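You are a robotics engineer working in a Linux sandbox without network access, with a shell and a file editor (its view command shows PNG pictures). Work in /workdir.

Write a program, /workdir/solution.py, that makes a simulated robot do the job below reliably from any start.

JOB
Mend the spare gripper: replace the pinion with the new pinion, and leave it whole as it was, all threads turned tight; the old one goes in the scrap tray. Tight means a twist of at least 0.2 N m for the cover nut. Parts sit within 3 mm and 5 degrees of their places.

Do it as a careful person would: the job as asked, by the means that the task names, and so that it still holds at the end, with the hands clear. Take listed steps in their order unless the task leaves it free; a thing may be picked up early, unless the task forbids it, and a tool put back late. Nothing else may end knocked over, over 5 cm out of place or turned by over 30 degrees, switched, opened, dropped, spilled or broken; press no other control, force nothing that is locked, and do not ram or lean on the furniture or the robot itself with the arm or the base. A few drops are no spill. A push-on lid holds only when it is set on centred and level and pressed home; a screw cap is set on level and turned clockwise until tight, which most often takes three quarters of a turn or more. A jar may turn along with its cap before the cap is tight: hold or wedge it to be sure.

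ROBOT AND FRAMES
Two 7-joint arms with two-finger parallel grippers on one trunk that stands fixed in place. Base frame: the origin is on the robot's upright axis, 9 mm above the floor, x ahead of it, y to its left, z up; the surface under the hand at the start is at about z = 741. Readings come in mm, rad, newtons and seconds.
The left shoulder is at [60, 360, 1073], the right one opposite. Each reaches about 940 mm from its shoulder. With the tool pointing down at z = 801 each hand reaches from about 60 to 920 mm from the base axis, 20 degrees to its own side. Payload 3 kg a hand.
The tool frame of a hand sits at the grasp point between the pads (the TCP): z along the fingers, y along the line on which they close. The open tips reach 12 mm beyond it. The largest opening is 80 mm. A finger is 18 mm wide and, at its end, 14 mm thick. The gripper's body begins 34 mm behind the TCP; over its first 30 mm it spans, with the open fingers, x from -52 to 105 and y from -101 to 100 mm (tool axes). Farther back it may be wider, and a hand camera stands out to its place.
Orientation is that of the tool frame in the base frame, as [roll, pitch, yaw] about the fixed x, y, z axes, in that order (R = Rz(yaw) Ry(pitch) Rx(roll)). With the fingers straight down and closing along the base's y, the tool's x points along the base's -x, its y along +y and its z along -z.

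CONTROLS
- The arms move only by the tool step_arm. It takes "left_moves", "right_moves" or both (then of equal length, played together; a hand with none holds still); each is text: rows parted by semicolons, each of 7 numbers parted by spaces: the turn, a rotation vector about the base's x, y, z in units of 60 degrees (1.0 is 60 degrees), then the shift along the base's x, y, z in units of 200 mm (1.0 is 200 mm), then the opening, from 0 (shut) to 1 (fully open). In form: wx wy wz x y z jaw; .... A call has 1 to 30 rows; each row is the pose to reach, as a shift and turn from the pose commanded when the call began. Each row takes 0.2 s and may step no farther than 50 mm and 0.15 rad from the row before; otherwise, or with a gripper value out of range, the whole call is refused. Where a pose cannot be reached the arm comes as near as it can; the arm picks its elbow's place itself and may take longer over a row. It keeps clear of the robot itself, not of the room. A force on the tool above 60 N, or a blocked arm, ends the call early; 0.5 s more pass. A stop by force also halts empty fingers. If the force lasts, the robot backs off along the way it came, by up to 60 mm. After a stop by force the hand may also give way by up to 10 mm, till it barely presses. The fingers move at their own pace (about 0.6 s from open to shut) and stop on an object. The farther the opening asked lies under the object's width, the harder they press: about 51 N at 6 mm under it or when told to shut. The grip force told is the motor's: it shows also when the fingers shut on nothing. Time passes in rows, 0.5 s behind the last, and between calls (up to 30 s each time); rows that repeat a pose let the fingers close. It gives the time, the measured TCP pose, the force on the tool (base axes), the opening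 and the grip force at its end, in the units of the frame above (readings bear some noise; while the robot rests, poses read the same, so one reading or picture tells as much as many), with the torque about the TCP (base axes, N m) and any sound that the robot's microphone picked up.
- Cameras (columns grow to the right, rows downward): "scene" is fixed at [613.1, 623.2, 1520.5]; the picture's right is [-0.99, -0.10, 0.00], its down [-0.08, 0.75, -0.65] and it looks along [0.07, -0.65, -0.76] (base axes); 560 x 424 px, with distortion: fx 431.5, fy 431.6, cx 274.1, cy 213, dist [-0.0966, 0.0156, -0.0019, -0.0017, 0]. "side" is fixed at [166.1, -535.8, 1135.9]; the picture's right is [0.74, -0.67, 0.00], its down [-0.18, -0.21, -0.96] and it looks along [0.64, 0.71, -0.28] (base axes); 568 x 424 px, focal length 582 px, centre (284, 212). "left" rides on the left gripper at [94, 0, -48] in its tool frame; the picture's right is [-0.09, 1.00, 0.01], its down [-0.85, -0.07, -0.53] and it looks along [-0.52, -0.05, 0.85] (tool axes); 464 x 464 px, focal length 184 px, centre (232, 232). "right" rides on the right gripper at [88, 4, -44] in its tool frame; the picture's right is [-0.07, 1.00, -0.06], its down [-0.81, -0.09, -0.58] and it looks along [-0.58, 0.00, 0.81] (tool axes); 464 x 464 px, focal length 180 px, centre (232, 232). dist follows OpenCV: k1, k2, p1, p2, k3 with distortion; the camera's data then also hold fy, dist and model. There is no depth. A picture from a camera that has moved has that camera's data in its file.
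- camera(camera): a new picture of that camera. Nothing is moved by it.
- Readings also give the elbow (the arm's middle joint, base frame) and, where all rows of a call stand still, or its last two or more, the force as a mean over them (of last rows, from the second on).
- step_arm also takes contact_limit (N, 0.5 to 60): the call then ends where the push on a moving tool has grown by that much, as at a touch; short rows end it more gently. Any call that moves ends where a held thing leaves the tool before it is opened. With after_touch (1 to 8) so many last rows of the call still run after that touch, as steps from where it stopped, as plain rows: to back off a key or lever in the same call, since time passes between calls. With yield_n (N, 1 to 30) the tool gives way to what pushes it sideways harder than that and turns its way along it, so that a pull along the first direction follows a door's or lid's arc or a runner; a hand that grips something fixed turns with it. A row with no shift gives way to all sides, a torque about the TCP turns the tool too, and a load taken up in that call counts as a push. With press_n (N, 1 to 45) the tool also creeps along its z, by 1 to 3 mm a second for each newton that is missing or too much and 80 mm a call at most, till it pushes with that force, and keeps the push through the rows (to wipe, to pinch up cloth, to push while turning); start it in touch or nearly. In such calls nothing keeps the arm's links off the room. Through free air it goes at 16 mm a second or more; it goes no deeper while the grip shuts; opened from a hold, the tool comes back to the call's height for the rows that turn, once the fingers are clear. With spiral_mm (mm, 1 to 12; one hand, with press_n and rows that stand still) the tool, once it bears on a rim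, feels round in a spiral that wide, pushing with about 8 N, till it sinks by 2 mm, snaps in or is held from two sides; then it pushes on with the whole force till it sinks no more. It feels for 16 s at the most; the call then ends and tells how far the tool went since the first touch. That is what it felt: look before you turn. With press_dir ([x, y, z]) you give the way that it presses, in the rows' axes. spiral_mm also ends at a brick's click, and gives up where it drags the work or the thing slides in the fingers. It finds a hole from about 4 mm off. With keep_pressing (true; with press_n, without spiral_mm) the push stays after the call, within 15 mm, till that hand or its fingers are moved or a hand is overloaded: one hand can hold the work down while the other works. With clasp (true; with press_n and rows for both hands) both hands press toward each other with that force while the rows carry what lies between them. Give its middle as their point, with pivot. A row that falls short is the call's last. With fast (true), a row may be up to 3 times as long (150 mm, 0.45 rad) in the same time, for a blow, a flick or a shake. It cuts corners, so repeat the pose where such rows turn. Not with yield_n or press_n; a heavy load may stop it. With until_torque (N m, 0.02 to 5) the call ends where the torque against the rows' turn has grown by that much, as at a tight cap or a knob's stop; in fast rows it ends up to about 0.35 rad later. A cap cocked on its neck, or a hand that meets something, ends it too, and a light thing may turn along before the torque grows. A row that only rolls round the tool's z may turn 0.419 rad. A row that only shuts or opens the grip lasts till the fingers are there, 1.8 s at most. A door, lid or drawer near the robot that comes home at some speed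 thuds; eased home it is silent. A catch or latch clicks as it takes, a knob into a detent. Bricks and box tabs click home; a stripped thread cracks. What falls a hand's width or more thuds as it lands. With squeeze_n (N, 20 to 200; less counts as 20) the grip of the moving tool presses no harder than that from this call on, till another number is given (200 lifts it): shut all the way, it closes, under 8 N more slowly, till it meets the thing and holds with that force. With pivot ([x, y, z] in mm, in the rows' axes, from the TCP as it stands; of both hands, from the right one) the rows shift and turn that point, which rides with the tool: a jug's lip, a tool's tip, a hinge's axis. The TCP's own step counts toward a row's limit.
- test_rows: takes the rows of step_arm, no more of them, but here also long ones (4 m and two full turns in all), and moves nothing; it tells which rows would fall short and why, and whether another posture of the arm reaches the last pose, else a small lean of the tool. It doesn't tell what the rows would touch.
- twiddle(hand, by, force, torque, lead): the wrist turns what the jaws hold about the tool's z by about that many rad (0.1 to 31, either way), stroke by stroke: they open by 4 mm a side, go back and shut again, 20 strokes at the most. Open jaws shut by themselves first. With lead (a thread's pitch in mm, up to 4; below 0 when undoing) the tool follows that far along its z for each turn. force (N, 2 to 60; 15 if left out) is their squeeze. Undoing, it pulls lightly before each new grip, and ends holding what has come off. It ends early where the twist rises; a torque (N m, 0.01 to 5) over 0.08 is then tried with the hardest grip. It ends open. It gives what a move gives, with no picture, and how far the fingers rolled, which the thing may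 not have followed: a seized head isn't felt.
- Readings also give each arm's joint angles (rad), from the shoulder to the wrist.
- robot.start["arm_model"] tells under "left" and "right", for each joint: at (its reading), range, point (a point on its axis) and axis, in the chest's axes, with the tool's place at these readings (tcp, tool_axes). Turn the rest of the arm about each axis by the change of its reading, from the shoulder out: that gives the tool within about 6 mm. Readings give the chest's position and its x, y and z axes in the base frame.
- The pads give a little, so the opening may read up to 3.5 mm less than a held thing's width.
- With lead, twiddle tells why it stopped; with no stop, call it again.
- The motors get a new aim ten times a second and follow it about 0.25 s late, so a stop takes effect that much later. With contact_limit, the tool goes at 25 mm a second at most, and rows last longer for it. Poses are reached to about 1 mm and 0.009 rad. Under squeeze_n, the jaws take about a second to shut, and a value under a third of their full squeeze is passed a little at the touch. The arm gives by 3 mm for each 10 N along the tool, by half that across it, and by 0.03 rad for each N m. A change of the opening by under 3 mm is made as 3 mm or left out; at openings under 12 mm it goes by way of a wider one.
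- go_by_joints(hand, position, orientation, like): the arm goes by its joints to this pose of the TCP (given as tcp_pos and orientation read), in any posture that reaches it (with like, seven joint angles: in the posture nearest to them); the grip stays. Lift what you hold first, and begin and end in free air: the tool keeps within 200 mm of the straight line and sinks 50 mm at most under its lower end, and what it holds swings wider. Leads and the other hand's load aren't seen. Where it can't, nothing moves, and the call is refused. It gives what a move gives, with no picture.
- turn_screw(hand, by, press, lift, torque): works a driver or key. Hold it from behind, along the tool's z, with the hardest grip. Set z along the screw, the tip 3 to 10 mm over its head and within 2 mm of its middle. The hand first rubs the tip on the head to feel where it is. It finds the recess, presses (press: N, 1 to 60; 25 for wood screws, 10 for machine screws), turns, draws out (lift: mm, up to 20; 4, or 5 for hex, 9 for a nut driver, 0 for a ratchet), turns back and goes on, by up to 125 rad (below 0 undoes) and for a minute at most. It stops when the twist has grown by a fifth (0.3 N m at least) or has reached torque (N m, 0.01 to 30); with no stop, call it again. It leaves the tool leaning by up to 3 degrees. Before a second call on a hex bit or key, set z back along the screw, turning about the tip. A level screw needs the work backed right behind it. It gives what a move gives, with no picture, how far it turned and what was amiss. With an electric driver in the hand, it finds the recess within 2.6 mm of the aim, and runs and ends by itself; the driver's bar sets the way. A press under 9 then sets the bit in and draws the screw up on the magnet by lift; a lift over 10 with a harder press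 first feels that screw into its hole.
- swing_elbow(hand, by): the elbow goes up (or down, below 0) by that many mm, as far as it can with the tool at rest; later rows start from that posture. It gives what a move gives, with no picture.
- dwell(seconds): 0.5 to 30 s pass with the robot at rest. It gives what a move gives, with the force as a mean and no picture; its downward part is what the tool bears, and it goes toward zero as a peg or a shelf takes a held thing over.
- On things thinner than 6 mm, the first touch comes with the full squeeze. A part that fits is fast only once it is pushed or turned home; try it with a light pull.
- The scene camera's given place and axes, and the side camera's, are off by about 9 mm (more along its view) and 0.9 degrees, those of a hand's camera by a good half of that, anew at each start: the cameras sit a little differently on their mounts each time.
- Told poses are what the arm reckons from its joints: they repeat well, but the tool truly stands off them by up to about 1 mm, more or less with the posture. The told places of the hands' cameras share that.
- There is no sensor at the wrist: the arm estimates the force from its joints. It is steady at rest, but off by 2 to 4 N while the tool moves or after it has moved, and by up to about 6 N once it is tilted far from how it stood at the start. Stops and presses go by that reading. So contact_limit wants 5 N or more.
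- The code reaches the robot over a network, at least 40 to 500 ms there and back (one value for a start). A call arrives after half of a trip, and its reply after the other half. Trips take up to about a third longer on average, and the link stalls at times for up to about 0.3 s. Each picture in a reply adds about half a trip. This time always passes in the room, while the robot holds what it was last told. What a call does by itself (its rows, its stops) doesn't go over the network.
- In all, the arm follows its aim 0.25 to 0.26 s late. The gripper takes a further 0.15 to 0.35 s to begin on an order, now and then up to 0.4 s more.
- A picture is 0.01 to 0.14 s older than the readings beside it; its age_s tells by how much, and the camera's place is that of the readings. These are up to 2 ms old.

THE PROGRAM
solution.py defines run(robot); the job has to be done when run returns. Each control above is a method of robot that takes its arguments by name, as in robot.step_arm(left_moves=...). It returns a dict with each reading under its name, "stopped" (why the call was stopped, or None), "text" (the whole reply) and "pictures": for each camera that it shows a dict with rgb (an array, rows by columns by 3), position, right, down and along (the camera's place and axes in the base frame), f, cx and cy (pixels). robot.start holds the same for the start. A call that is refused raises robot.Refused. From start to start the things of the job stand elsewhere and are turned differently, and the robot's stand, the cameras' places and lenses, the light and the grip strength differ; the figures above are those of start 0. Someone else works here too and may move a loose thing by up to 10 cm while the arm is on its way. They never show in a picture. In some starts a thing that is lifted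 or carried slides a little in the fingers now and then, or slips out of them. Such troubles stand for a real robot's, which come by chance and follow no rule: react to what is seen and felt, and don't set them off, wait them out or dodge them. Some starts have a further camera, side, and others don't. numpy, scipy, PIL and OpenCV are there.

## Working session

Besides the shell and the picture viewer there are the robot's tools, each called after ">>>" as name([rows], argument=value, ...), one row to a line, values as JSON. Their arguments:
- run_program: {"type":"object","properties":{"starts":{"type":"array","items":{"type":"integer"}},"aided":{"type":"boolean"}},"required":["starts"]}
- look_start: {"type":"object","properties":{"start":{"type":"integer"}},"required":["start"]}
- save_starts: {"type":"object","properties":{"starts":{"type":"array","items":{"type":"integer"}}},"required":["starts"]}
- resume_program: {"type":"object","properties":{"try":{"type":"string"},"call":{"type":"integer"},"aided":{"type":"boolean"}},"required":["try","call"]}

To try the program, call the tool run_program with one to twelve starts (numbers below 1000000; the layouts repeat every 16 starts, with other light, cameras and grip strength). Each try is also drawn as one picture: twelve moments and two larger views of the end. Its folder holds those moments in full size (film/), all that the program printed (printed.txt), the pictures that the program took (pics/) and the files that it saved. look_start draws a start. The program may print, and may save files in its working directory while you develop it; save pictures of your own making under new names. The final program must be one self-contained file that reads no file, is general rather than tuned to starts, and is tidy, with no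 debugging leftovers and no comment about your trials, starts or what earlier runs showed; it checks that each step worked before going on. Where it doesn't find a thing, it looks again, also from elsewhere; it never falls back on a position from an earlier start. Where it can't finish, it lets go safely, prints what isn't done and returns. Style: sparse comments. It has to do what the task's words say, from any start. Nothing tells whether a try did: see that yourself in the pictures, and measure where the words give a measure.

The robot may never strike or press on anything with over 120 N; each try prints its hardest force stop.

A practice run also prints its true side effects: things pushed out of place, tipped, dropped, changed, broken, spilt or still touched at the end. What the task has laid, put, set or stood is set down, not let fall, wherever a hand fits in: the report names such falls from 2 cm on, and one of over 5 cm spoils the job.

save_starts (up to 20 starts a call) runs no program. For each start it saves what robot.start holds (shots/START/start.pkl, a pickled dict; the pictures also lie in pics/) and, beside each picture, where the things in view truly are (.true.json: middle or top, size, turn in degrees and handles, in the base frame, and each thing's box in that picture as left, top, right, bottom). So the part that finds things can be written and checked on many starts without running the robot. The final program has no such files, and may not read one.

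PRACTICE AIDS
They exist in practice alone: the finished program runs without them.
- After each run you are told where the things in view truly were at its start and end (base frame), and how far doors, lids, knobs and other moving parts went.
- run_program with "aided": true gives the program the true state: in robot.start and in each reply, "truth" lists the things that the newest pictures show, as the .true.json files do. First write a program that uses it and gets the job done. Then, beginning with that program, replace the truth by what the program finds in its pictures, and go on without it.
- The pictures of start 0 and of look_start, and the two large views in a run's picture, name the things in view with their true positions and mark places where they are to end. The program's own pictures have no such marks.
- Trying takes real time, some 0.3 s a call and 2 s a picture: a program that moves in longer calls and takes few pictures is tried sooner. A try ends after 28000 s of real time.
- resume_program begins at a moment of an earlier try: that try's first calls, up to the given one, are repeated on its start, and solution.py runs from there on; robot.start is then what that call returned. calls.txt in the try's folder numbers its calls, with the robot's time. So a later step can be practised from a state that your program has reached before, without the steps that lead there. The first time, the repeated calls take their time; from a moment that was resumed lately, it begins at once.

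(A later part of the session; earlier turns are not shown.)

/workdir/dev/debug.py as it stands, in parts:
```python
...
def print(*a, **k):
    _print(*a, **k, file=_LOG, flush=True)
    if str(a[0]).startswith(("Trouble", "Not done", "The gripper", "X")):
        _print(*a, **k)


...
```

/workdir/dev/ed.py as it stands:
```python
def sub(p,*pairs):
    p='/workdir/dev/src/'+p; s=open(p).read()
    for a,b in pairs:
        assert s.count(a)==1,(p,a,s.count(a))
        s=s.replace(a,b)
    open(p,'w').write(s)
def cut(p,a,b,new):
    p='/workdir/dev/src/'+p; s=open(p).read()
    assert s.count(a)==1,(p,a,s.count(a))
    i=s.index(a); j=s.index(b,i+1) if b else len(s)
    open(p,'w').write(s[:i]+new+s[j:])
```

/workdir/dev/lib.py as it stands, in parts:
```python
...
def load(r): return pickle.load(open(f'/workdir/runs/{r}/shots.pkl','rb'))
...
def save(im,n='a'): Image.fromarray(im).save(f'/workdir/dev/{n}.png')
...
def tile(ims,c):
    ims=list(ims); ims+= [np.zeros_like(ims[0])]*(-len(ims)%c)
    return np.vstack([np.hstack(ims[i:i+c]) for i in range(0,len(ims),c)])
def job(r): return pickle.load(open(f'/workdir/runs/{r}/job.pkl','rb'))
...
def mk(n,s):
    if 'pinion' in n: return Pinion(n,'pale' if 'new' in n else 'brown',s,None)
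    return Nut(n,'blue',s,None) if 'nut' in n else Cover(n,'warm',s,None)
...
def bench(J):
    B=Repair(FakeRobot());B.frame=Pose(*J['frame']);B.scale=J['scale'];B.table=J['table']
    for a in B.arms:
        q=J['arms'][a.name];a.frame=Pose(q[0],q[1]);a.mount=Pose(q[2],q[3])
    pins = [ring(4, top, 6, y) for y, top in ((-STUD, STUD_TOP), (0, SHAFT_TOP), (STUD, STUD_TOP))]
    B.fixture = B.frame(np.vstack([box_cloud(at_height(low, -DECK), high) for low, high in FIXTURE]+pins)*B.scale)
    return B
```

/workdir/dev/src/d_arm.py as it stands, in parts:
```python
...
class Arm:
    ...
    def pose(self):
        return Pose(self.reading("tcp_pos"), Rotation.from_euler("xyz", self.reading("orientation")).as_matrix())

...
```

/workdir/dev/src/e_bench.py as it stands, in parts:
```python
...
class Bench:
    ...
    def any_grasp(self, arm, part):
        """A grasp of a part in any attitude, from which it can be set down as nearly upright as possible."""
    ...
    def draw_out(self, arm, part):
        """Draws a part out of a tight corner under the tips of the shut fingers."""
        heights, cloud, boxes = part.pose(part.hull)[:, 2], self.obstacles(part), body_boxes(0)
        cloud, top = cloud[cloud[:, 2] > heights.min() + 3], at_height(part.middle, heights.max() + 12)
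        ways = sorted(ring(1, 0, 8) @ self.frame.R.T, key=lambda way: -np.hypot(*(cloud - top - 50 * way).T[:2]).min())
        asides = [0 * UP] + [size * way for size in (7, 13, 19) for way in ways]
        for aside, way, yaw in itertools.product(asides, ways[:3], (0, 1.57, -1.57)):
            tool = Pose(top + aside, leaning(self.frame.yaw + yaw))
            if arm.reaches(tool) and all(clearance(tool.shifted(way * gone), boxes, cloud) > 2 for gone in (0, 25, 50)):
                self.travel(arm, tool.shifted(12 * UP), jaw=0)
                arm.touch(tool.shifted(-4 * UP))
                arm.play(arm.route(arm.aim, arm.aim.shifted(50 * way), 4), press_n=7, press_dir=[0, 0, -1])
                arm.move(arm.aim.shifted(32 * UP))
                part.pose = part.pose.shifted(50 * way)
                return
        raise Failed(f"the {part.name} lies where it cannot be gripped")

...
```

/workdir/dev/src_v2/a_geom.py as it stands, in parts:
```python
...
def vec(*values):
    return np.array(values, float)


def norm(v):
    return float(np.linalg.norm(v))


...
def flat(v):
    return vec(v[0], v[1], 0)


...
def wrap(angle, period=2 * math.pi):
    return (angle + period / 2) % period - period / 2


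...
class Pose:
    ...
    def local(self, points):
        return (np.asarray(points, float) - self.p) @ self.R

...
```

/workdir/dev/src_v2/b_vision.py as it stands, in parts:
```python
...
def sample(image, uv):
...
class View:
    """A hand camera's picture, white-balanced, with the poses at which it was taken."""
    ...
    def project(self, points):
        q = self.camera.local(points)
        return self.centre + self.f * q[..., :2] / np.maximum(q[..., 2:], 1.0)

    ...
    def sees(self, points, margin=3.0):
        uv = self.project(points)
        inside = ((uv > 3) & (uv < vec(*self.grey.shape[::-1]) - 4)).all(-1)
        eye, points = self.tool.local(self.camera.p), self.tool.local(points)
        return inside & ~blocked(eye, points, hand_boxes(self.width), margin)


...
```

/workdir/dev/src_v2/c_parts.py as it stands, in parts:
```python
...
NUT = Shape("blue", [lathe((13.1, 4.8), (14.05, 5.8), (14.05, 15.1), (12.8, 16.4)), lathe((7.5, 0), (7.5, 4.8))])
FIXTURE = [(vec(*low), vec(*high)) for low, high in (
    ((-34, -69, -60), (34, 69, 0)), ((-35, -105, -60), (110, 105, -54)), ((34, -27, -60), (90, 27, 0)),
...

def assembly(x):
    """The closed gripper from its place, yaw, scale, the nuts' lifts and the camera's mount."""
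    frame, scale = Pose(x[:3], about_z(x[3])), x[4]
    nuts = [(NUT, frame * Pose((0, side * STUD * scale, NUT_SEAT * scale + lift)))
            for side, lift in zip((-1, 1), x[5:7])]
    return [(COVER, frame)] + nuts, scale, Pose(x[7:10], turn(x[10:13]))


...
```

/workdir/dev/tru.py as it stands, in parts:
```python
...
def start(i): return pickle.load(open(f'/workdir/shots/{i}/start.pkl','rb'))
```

View /workdir/dev/a.png

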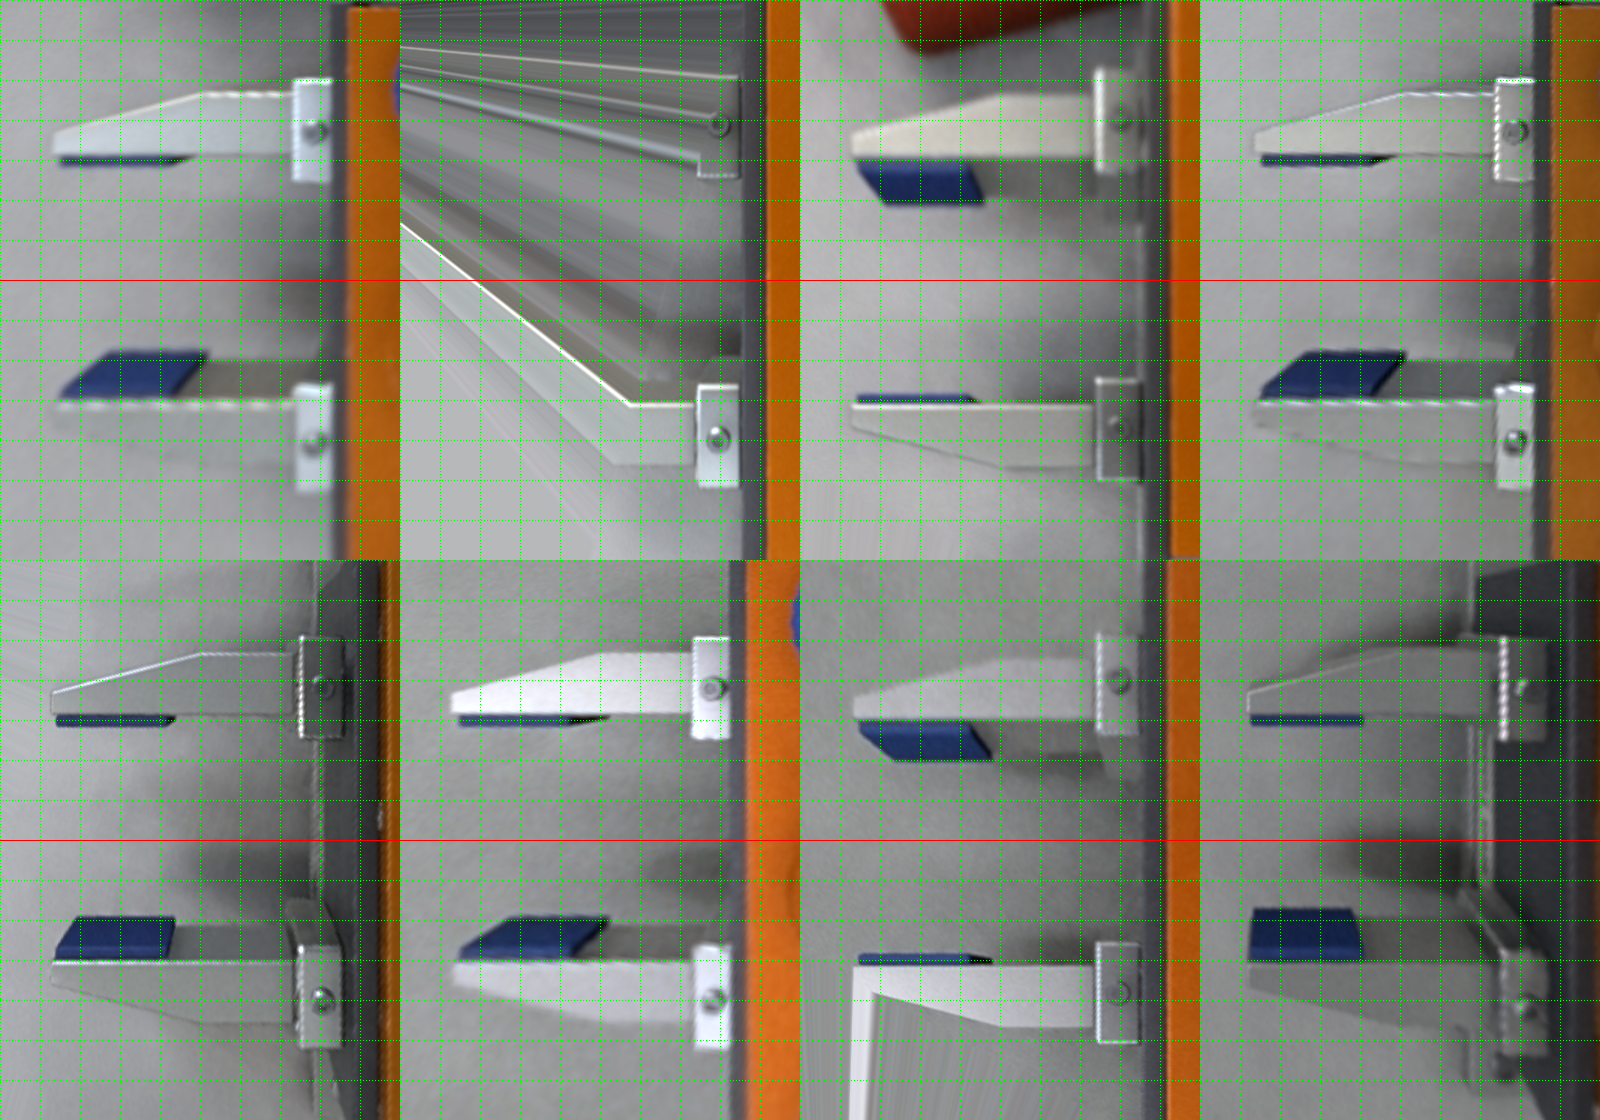

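```bash
cd /workdir/dev; cat > e1.py <<'E'
from ed import *
cut('c_parts.py','FIXTURE = [','\n\ndef assembly','''BODY = [((-34, -69, -60), (34, 69, 0)), ((-35, -105, -60), (110, 105, -54)), ((34, -27, -60), (90, 27, 0)),
        ((-38, -51, -45), (-34, 51, -8))]
JAW = [((-46, 25, -45), (-34, 51, -8)), ((-79, 31, -40), (-46, 47, -11)), ((-92, 29, -40), (-79, 44, -11)),
       ((-108, 29, -40), (-92, 40, -11))]
FIXTURE = [np.sort(vec(*box) * (1, side, 1), axis=0) for boxes, side in ((BODY + JAW, 1), (JAW, -1)) for box in boxes]
''')
sub('e_bench.py',
('ways[:3], (0, 1.57, -1.57)):','ways[:3], np.radians((0, 30, -30, 60, -60, 90, -90))):'),
('cloud) > 2 for gone','cloud) > 1 for gone'))
E
python e1.py; cat > t8.py <<'E'
from lib import *
r='023_start36';J=job(r);B=bench(J);s=J['scale']
p=mk(sys.argv[1],s);cov=mk('cover',s);cov.pose=B.frame;cov.lost=False
p.lost=False;B.parts=[p,cov] if 'nut' in sys.argv[1] else [p];arm=B.arms[0]
Arm.first_in_reach=lambda self,tools: next(iter(tools),None)
class Got(Exception): pass
def tr(arm,goal,jaw=None): raise Got(goal)
B.travel=tr
t0=time.time()
for y in range(110,-1,-6):
    row=''
    for x in range(-118,70,6):
        z=-54 if x>-40 and y<108 else -60
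        p.pose=B.frame*Pose(vec(x,y,z)*s)
        P=B.frame.local(p.pose(p.points))/s
        if any(((P>lo+.5)&(P<hi-.5)).all(1).any() for lo,hi in FIXTURE): row+='#';continue
        if B.any_grasp(arm,p): row+='.';continue
        try: B.draw_out(arm,p)
        except Got as g: row+=str(int(norm(flat(g.args[0].p-p.middle))/6+.1))
        except Failed: row+='X'
    print('%4d'%y,row,flush=True)
print(time.time()-t0)
E
OMP_NUM_THREADS=1 timeout 560 python t8.py nut > o1.txt & OMP_NUM_THREADS=1 timeout 560 python t8.py "new pinion" > o2.txt; wait; cat o1.txt o2.txt
```

```text
 110 .............###################
 104 ............##..................
  98 ............##..................
  92 ............##..................
  86 ............##..................
  80 ............###############.....
  74 ...........2################....
  68 ..........13################0...
  62 .........123################111.
  56 ......22223#################2222
  50 .....33333##################3333
  44 .........X##################XXXX
  38 ..........######################
  32 .........X######################
  26 .....33XXX######################
  20 ..2222222XX#####################
  14 ..111111123X####################
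   8 ..111111113X####################
   2 .00000000123####################
181.83450317382812
 110 ............####################
 104 ............##..................
  98 ............##..................
  92 ...........0##..................
  86 ..........00##...000000000......
  80 .........000###############0....
  74 ........0000################00..
  68 .......00011#################000
  62 ......111112#################000
  56 .....111222##################000
  50 ....#########################000
  44 .############################000
  38 .###############################
  32 .###############################
  26 .###############################
  20 ..1111111XX#####################
  14 .00000000012####################
   8 .00000000011####################
   2 .00000000000####################
106.30773830413818
```

```bash
cd /workdir; cat > solution.py <<'E'
import numpy as np
def run(robot):
    s=robot.start
    def sh(s,t):
        print(t,{k:s[k] for k in ("left_tcp_pos","left_orientation","left_joint angles","left_elbow")}, s.get("stopped"))
    sh(s,'start')
    robot.camera(camera="scene")
    o=robot.swing_elbow(hand="left",by=150); sh(o,'swing')
E

```

```text
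(no output)
```

>>> resume_program(try="021_start43", call=382)

```text
start 43: the program ran to its end; ended at 925 s after 2 calls; force stops 0; side effects: gr pinion is still touched; picture: runs/024_start43/film.png
truly, at the start (base frame, mm): new pinion middle [583.0, -98.0, 771.0], turned 105.0 degrees; gear cover middle [637.0, 15.0, 829.0], turned -91.0 degrees; cover nut middle [637.0, 66.0, 832.0], turned -91.0 degrees; cover nut middle [636.0, -36.0, 832.0], turned -91.0 degrees; scrap tray inside top [659.0, 293.0, 764.0], turned -113.0 degrees; scrap tray middle [659.0, 293.0, 773.0], turned -113.0 degrees
truly, at the end (base frame, mm): new pinion middle [450.0, 183.0, 784.0], turned 167.0 degrees; gear cover middle [412.0, 15.0, 771.0], turned -91.0 degrees; cover nut middle [547.0, 195.0, 768.0], turned -146.0 degrees; cover nut middle [621.0, -180.0, 768.0], turned 160.0 degrees; pinion middle [660.0, 293.0, 775.0], turned -90.0 degrees; scrap tray inside top [660.0, 293.0, 764.0], turned -113.0 degrees; scrap tray middle [660.0, 293.0, 773.0], turned -113.0 degrees; gripper leaflet middle [870.0, 80.0, 899.0], turned -89.0 degrees
start {'left_tcp_pos': [448.6, 180.8, 791.3], 'left_orientation': [-3.135, 0.513, 0.853], 'left_joint angles': [-1.061, 1.061, 1.145, 2.414, -0.838, 0.784, -1.522], 'left_elbow': [268.0, 579.0, 1197.9]} stopped in row 1 (left hand): the arm was blocked (forearm on something outside); the commanded pose is now the measured one
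swing {'left_tcp_pos': [449.1, 180.7, 791.5], 'left_orientation': [-3.135, 0.513, 0.852], 'left_joint angles': [-0.314, 0.426, 0.59, 2.457, 0.396, 0.604, -2.389], 'left_elbow': [258.1, 376.0, 1332.0]} None
```

```bash
cd /workdir; ls runs/024_start43/* ; ls shots/11/pics shots/1/pics; python - <<'E'
import glob,pickle,numpy as np
from PIL import Image
ims=[]
for k in range(32):
    s=pickle.load(open(f'/workdir/shots/{k}/start.pkl','rb'))
    print(k,[ (c,np.round(p['position']).tolist()) for c,p in s['pictures'].items() if c in('scene','side')])
    if 'side' in s['pictures'] and len(ims)<9: ims.append(np.array(Image.fromarray(s['pictures']['side']['rgb']).resize((520,390))))
Image.fromarray(np.vstack([np.hstack(ims[i:i+3]) for i in (0,3,6)])).save('/workdir/dev/a.png')
E
```

```text
runs/024_start43/calls.txt
runs/024_start43/film.png
runs/024_start43/printed.txt
runs/024_start43/solution.py

runs/024_start43/film:
00_917s.png
01_917s.png
02_917s.png
03_922s.png
04_922s.png
05_922s.png
06_922s.png
07_922s.png
08_922s.png
09_925s.png
10_925s.png
11_925s.png

runs/024_start43/pics:
436_scene.json
436_scene.png
shots/1/pics:
000_left.json
000_left.png
000_left.true.json
000_right.json
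000_right.png
000_right.true.json
000_scene.json
000_scene.png
000_scene.true.json
000_side.json
000_side.png
000_side.true.json

shots/11/pics:
000_left.json
000_left.png
000_left.true.json
000_right.json
000_right.png
000_right.true.json
000_scene.json
000_scene.png
000_scene.true.json
000_side.json
000_side.png
000_side.true.json
0 [('scene', [613.0, 623.0, 1520.0]), ('side', [166.0, -536.0, 1136.0])]
1 [('scene', [282.0, -670.0, 1548.0]), ('side', [9.0, -1173.0, 1223.0])]
2 [('scene', [441.0, -592.0, 1444.0]), ('side', [363.0, -1104.0, 1122.0])]
3 [('scene', [522.0, -743.0, 1385.0]), ('side', [-93.0, -1385.0, 1353.0])]
4 [('scene', [252.0, 490.0, 1460.0]), ('side', [615.0, -714.0, 1202.0])]
5 [('scene', [134.0, -590.0, 1358.0]), ('side', [186.0, 592.0, 1189.0])]
6 [('scene', [458.0, -610.0, 1397.0]), ('side', [-124.0, -729.0, 1350.0])]
7 [('scene', [312.0, -694.0, 1322.0]), ('side', [-304.0, -1282.0, 1240.0])]
8 [('scene', [818.0, 447.0, 1603.0]), ('side', [325.0, -742.0, 1148.0])]
9 [('scene', [1070.0, -666.0, 1768.0]), ('side', [212.0, -567.0, 1176.0])]
10 [('scene', [423.0, -694.0, 1396.0]), ('side', [-271.0, -1166.0, 1494.0])]
11 [('scene', [73.0, 550.0, 1330.0]), ('side', [33.0, -837.0, 1309.0])]
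12 [('scene', [99.0, 567.0, 1331.0]), ('side', [292.0, -692.0, 1169.0])]
13 [('scene', [907.0, -620.0, 1345.0]), ('side', [115.0, -613.0, 1212.0])]
14 [('scene', [976.0, -790.0, 1645.0]), ('side', [165.0, -625.0, 1100.0])]
15 [('scene', [846.0, -476.0, 1564.0]), ('side', [191.0, -687.0, 1242.0])]
16 [('scene', [895.0, 517.0, 1532.0]), ('side', [5.0, -858.0, 1205.0])]
17 [('scene', [548.0, -739.0, 1506.0]), ('side', [-67.0, -1102.0, 1326.0])]
18 [('scene', [718.0, -497.0, 1530.0]), ('side', [-7.0, -944.0, 1218.0])]
19 [('scene', [491.0, -765.0, 1338.0]), ('side', [-146.0, -1393.0, 1198.0])]
20 [('scene', [883.0, -603.0, 1824.0]), ('side', [388.0, -688.0, 1190.0])]
21 [('scene', [563.0, 456.0, 1562.0]), ('side', [174.0, -616.0, 1181.0])]
22 [('scene', [786.0, -706.0, 1828.0]), ('side', [379.0, -691.0, 1250.0])]
23 [('scene', [846.0, -540.0, 1520.0]), ('side', [262.0, -742.0, 1204.0])]
24 [('scene', [754.0, -630.0, 1428.0]), ('side', [98.0, -580.0, 1244.0])]
25 [('scene', [531.0, -612.0, 1362.0]), ('side', [-75.0, -1278.0, 1202.0])]
26 [('scene', [209.0, -912.0, 1585.0]), ('side', [216.0, 492.0, 1178.0])]
27 [('scene', [854.0, -337.0, 1488.0]), ('side', [316.0, -598.0, 1114.0])]
28 [('scene', [947.0, -298.0, 1588.0]), ('side', [96.0, -553.0, 1224.0])]
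29 [('scene', [115.0, 541.0, 1368.0]), ('side', [51.0, -999.0, 1219.0])]
30 [('scene', [921.0, -460.0, 1477.0]), ('side', [179.0, -625.0, 1130.0])]
31 [('scene', [-134.0, -716.0, 1607.0]), ('side', [556.0, -868.0, 1098.0])]
```

View /workdir/dev/a.png

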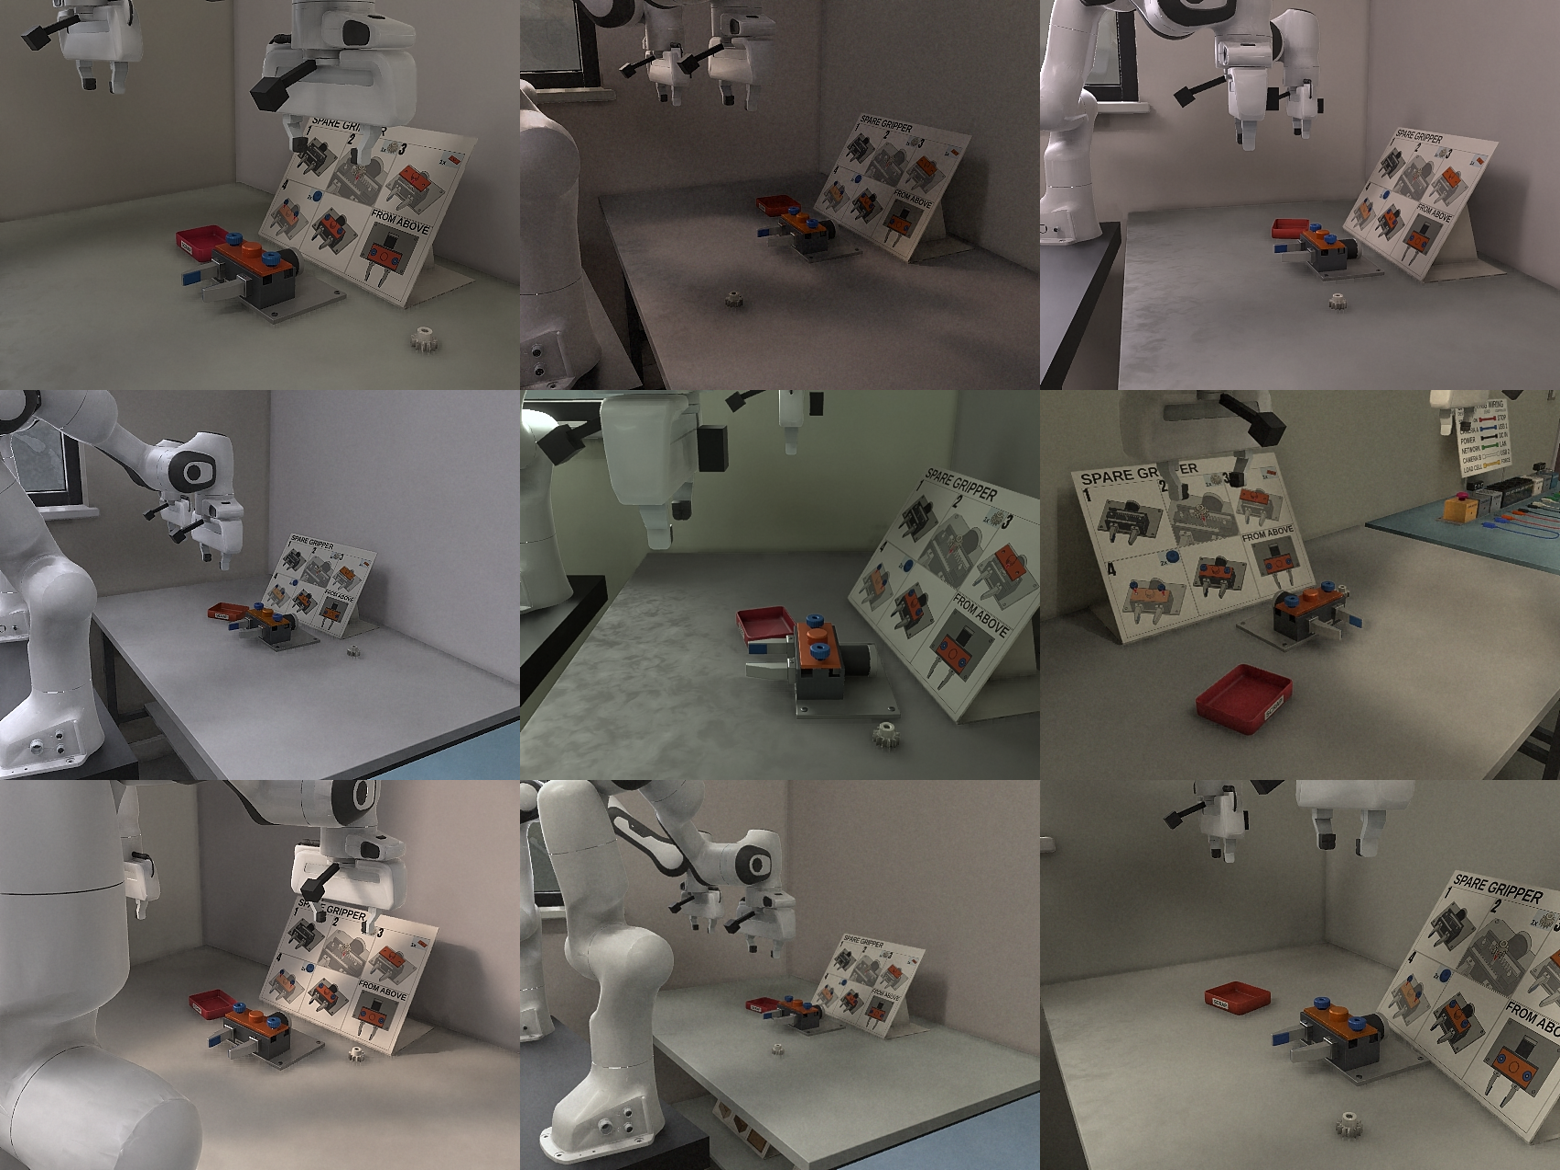

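View /workdir/runs/024_start43/film.png

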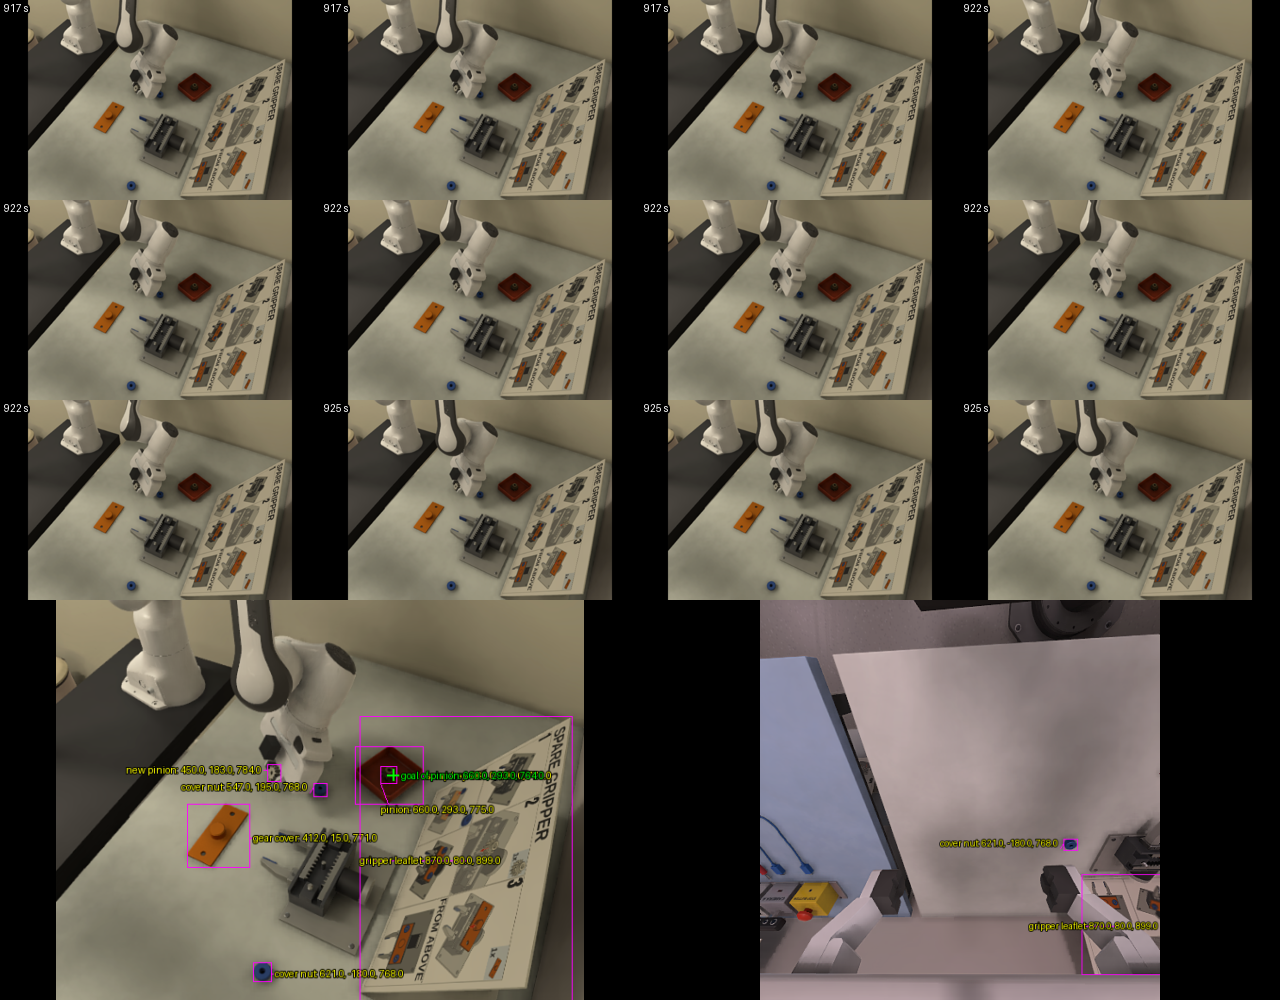

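```bash
cd /workdir/dev; cat > t9.py <<'E'
from lib import *
import json
ims=[]
for k in range(16):
    s=pickle.load(open(f'/workdir/shots/{k}/start.pkl','rb'))
    T=[t for c in ('scene','side','right') for t in (lambda j: j if isinstance(j,list) else j.get('things',j))(json.load(open(f'/workdir/shots/{k}/pics/000_{c}.true.json'))) if t['name']=='gear cover'][0]
    z=T['centre'][2]-71
    xs,ys=np.meshgrid(np.arange(0,1200,3.),np.arange(1000,100,-3.))
    P=np.dstack([xs,ys,np.full_like(xs,z)])
    im=np.zeros(xs.shape+(3,),np.uint8)
    for c in ('side','left'):
        v=View(s['pictures'][c],Pose(),80); uv=v.project(P)
        ok=((uv>0)&(uv<np.array(v.grey.shape[::-1]))).all(-1)
        if c=='left':
            v.tool=Pose(s['left_tcp_pos'],Rotation.from_euler('xyz',s['left_orientation']).as_matrix()); ok&=v.sees(P)
        im[ok]=np.clip(sample(v.rgb,uv)*130,0,255).astype(np.uint8)[ok]
    for y in range(500,1000,100): im[(1000-y)//3,::4]=(0,255,0) if y!=600 else (255,0,0)
    for x in range(0,1200,200): im[::4,x//3]=(0,255,0)
    cv2.putText(im,f"{k} {int(T['centre'][0])},{int(T['centre'][1])} {int(T['yaw'])+90}",(5,290),0,.6,(255,255,0),2)
    ims.append(im)
save(tile(ims,4))
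E
OMP_NUM_THREADS=1 python t9.py
```

```text
(no output)
```

View /workdir/dev/a.png

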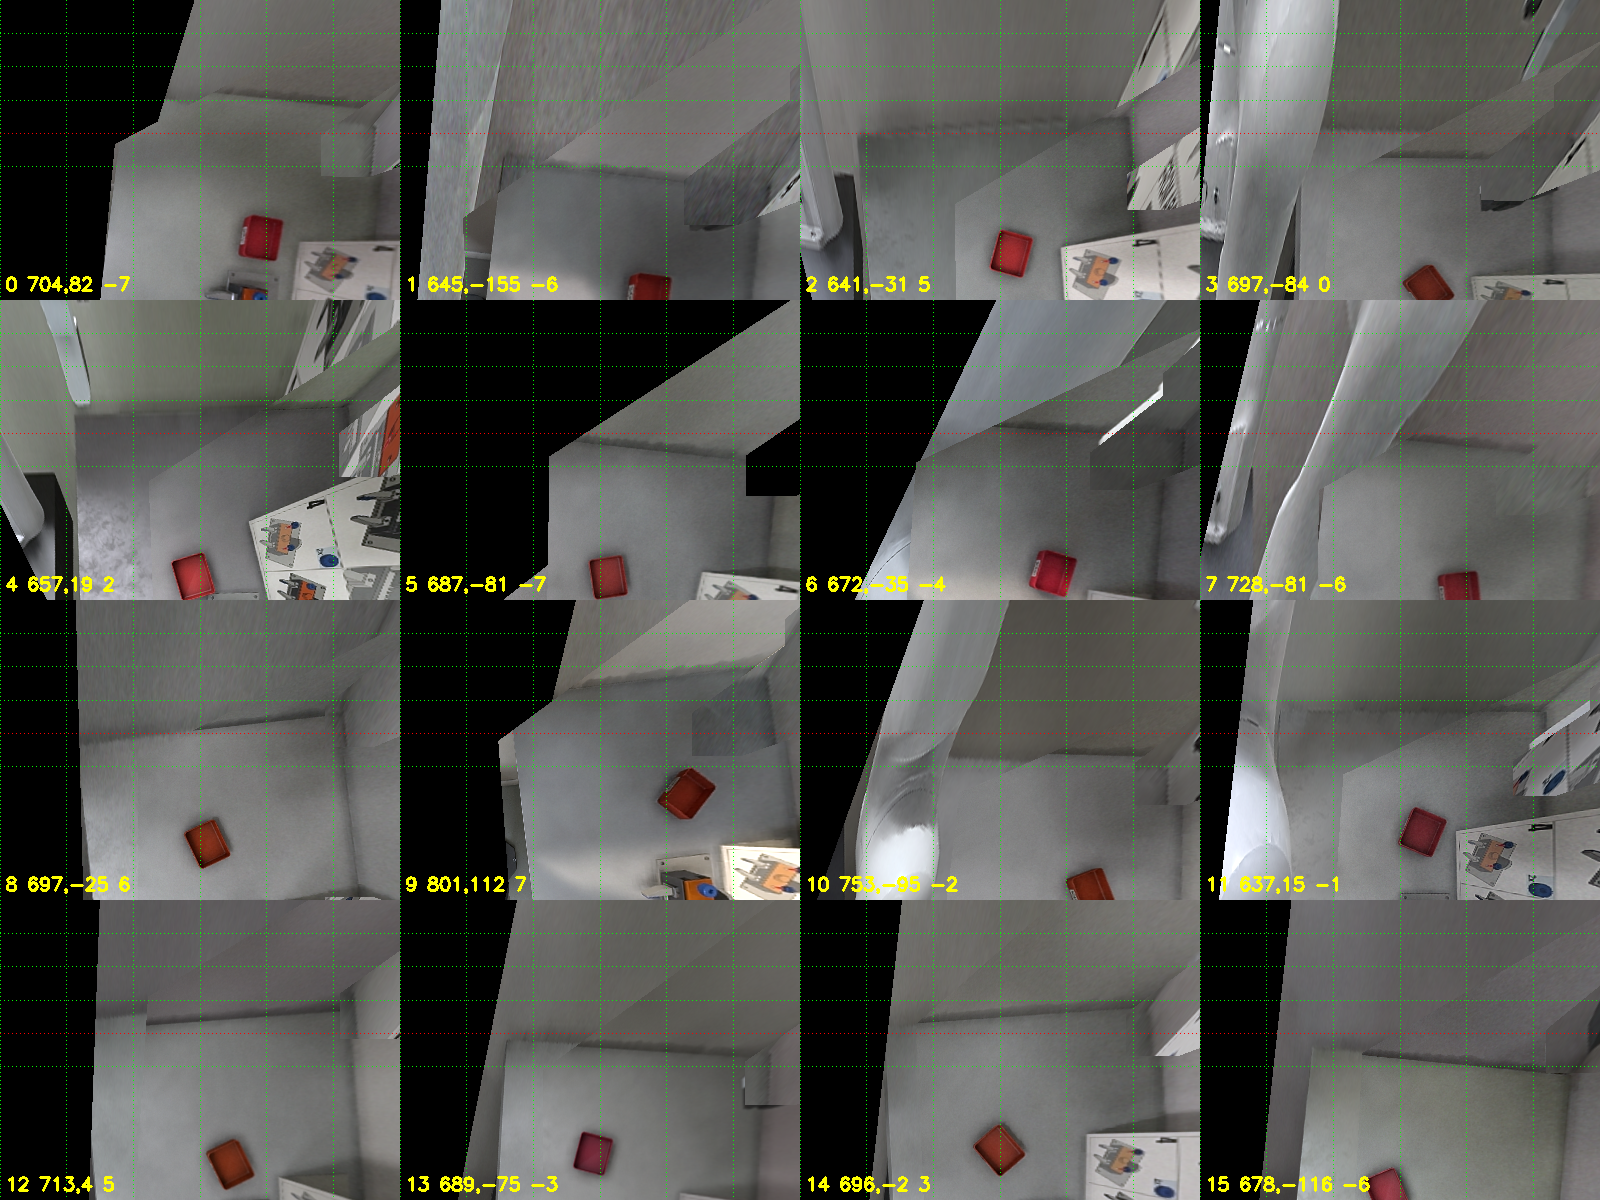

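```bash
cd /workdir/dev; cat > t10.py <<'E'
from lib import *
for d in sorted(glob.glob('/workdir/runs/'+sys.argv[1]+'*/path.npy')):
    r=d.split('/')[-2];P=np.load(d);F=Pose(*job(r)['frame'])
    e=F.local(P[:,14:17]);t=F.local(P[:,1:4])
    print(r,'shoulder %.0f'%F.local((60,360,0))[1],'elbow max %.0f'%e[:,1].max(),'tcp max %.0f'%t[:,1].max())
    last=0
    if len(sys.argv)>2:
      for i in range(len(P)):
        if e[i,1]>float(sys.argv[2]) and abs(e[i,1]-last)>8: print('   ',int(P[i,0]),e[i].round(),'tcp',P[i,1:4].round(),'yaw %.1f'%wrap(P[i,6]-math.pi),P[i,7:14],P[i,14:17].round())
        last=e[i,1]
E
python t10.py 023 470 | cut -c1-200 | head -90
```

```text
023_start33 shoulder 453 elbow max 585 tcp max 414
    1 [-795.  525.  544.] tcp [ 350.  291. 1043.] yaw -0.0 [ 0.43 -0.81 -0.2   2.85 -0.15  1.1   0.37] [ -92.  448. 1349.]
    19 [-776.  585.  531.] tcp [ 351.  290. 1043.] yaw -0.0 [ 0.68 -0.86 -0.42  2.83 -0.35  1.15  0.54] [ -67.  506. 1336.]
    45 [-783.  564.  538.] tcp [ 350.  289. 1044.] yaw 0.0 [ 0.59 -0.84 -0.35  2.83 -0.28  1.13  0.48] [ -77.  486. 1342.]
    71 [-783.  561.  538.] tcp [ 350.  289. 1043.] yaw 0.0 [ 0.58 -0.84 -0.34  2.84 -0.27  1.13  0.47] [ -77.  483. 1343.]
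    85 [-800.  499.  546.] tcp [ 349.  290. 1043.] yaw -0.0 [ 0.33 -0.81 -0.09  2.85 -0.08  1.09  0.3 ] [-100.  423. 1351.]
    329 [-792.  529.  544.] tcp [ 350.  290. 1042.] yaw 0.0 [ 0.45 -0.81 -0.21  2.84 -0.17  1.11  0.39] [ -89.  452. 1349.]
    377 [-793.  529.  543.] tcp [ 350.  290. 1042.] yaw 0.0 [ 0.45 -0.81 -0.21  2.85 -0.17  1.1   0.38] [ -90.  452. 1348.]
023_start34 shoulder 440 elbow max 639 tcp max 345
    1 [-707.  487.  545.] tcp [ 350.  290. 1043.] yaw -0.0 [ 0.21 -0.8   0.03  2.85  0.02  1.09  0.21] [-106.  393. 1352.]
    19 [-682.  553.  540.] tcp [ 350.  290. 1043.] yaw -0.0 [ 0.49 -0.82 -0.25  2.84 -0.2   1.11  0.41] [ -87.  461. 1347.]
    41 [-587.  488.  586.] tcp [371. 189. 971.] yaw 0.0 [ 0.61 -0.45 -0.12  2.81 -0.08  0.78  0.56] [  14.  404. 1393.]
    45 [-688.  539.  542.] tcp [ 350.  290. 1042.] yaw 0.0 [ 0.43 -0.81 -0.19  2.85 -0.15  1.1   0.37] [ -91.  446. 1349.]
    206 [-635.  639.  509.] tcp [ 350.  290. 1042.] yaw 0.0 [ 0.85 -0.94 -0.58  2.82 -0.5   1.21  0.67] [ -47.  551. 1316.]
    240 [-647.  617.  520.] tcp [ 350.  290. 1044.] yaw -0.0 [ 0.77 -0.9  -0.51  2.82 -0.42  1.18  0.6 ] [ -57.  528. 1327.]
    284 [-649.  617.  519.] tcp [ 350.  290. 1043.] yaw 0.0 [ 0.76 -0.9  -0.5   2.83 -0.42  1.18  0.6 ] [ -59.  528. 1326.]
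023_start35 shoulder 438 elbow max 512 tcp max 371
    19 [-797.  511.  534.] tcp [ 350.  290. 1043.] yaw 0.0 [ 0.38 -0.81 -0.14  2.84 -0.12  1.1   0.34] [ -95.  435. 1351.]
    45 [-801.  492.  535.] tcp [ 350.  291. 1043.] yaw -0.0 [ 0.3  -0.8  -0.07  2.85 -0.06  1.09  0.28] [-100.  416. 1352.]
    305 [-803.  488.  535.] tcp [ 349.  290. 1043.] yaw 0.0 [ 0.29 -0.8  -0.05  2.85 -0.04  1.09  0.28] [-102.  412. 1352.]
    354 [-804.  484.  535.] tcp [ 350.  291. 1043.] yaw -0.0 [ 0.27 -0.8  -0.04  2.85 -0.03  1.09  0.25] [-103.  408. 1352.]
023_start36 shoulder 359 elbow max 566 tcp max 280
    242 [-682.  562.  503.] tcp [ 350.  290. 1042.] yaw 0.0 [ 0.89 -0.95 -0.62  2.82 -0.52  1.23  0.7 ] [ -42.  560. 1311.]
    294 [-680.  566.  500.] tcp [ 349.  290. 1043.] yaw 0.0 [-2.24  0.96  2.52  2.82 -0.53  1.24  0.71] [ -40.  564. 1308.]
023_start39 shoulder 364 elbow max 430 tcp max 328
023_start42 shoulder 436 elbow max 510 tcp max 375
    19 [-862.  510.  534.] tcp [ 349.  290. 1043.] yaw 0.0 [ 0.39 -0.81 -0.15  2.85 -0.13  1.1   0.35] [ -95.  438. 1350.]
    45 [-868.  485.  536.] tcp [ 350.  290. 1043.] yaw 0.0 [ 0.29 -0.8  -0.05  2.85 -0.05  1.09  0.28] [-102.  413. 1352.]
023_start43 shoulder 336 elbow max 452 tcp max 288
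```

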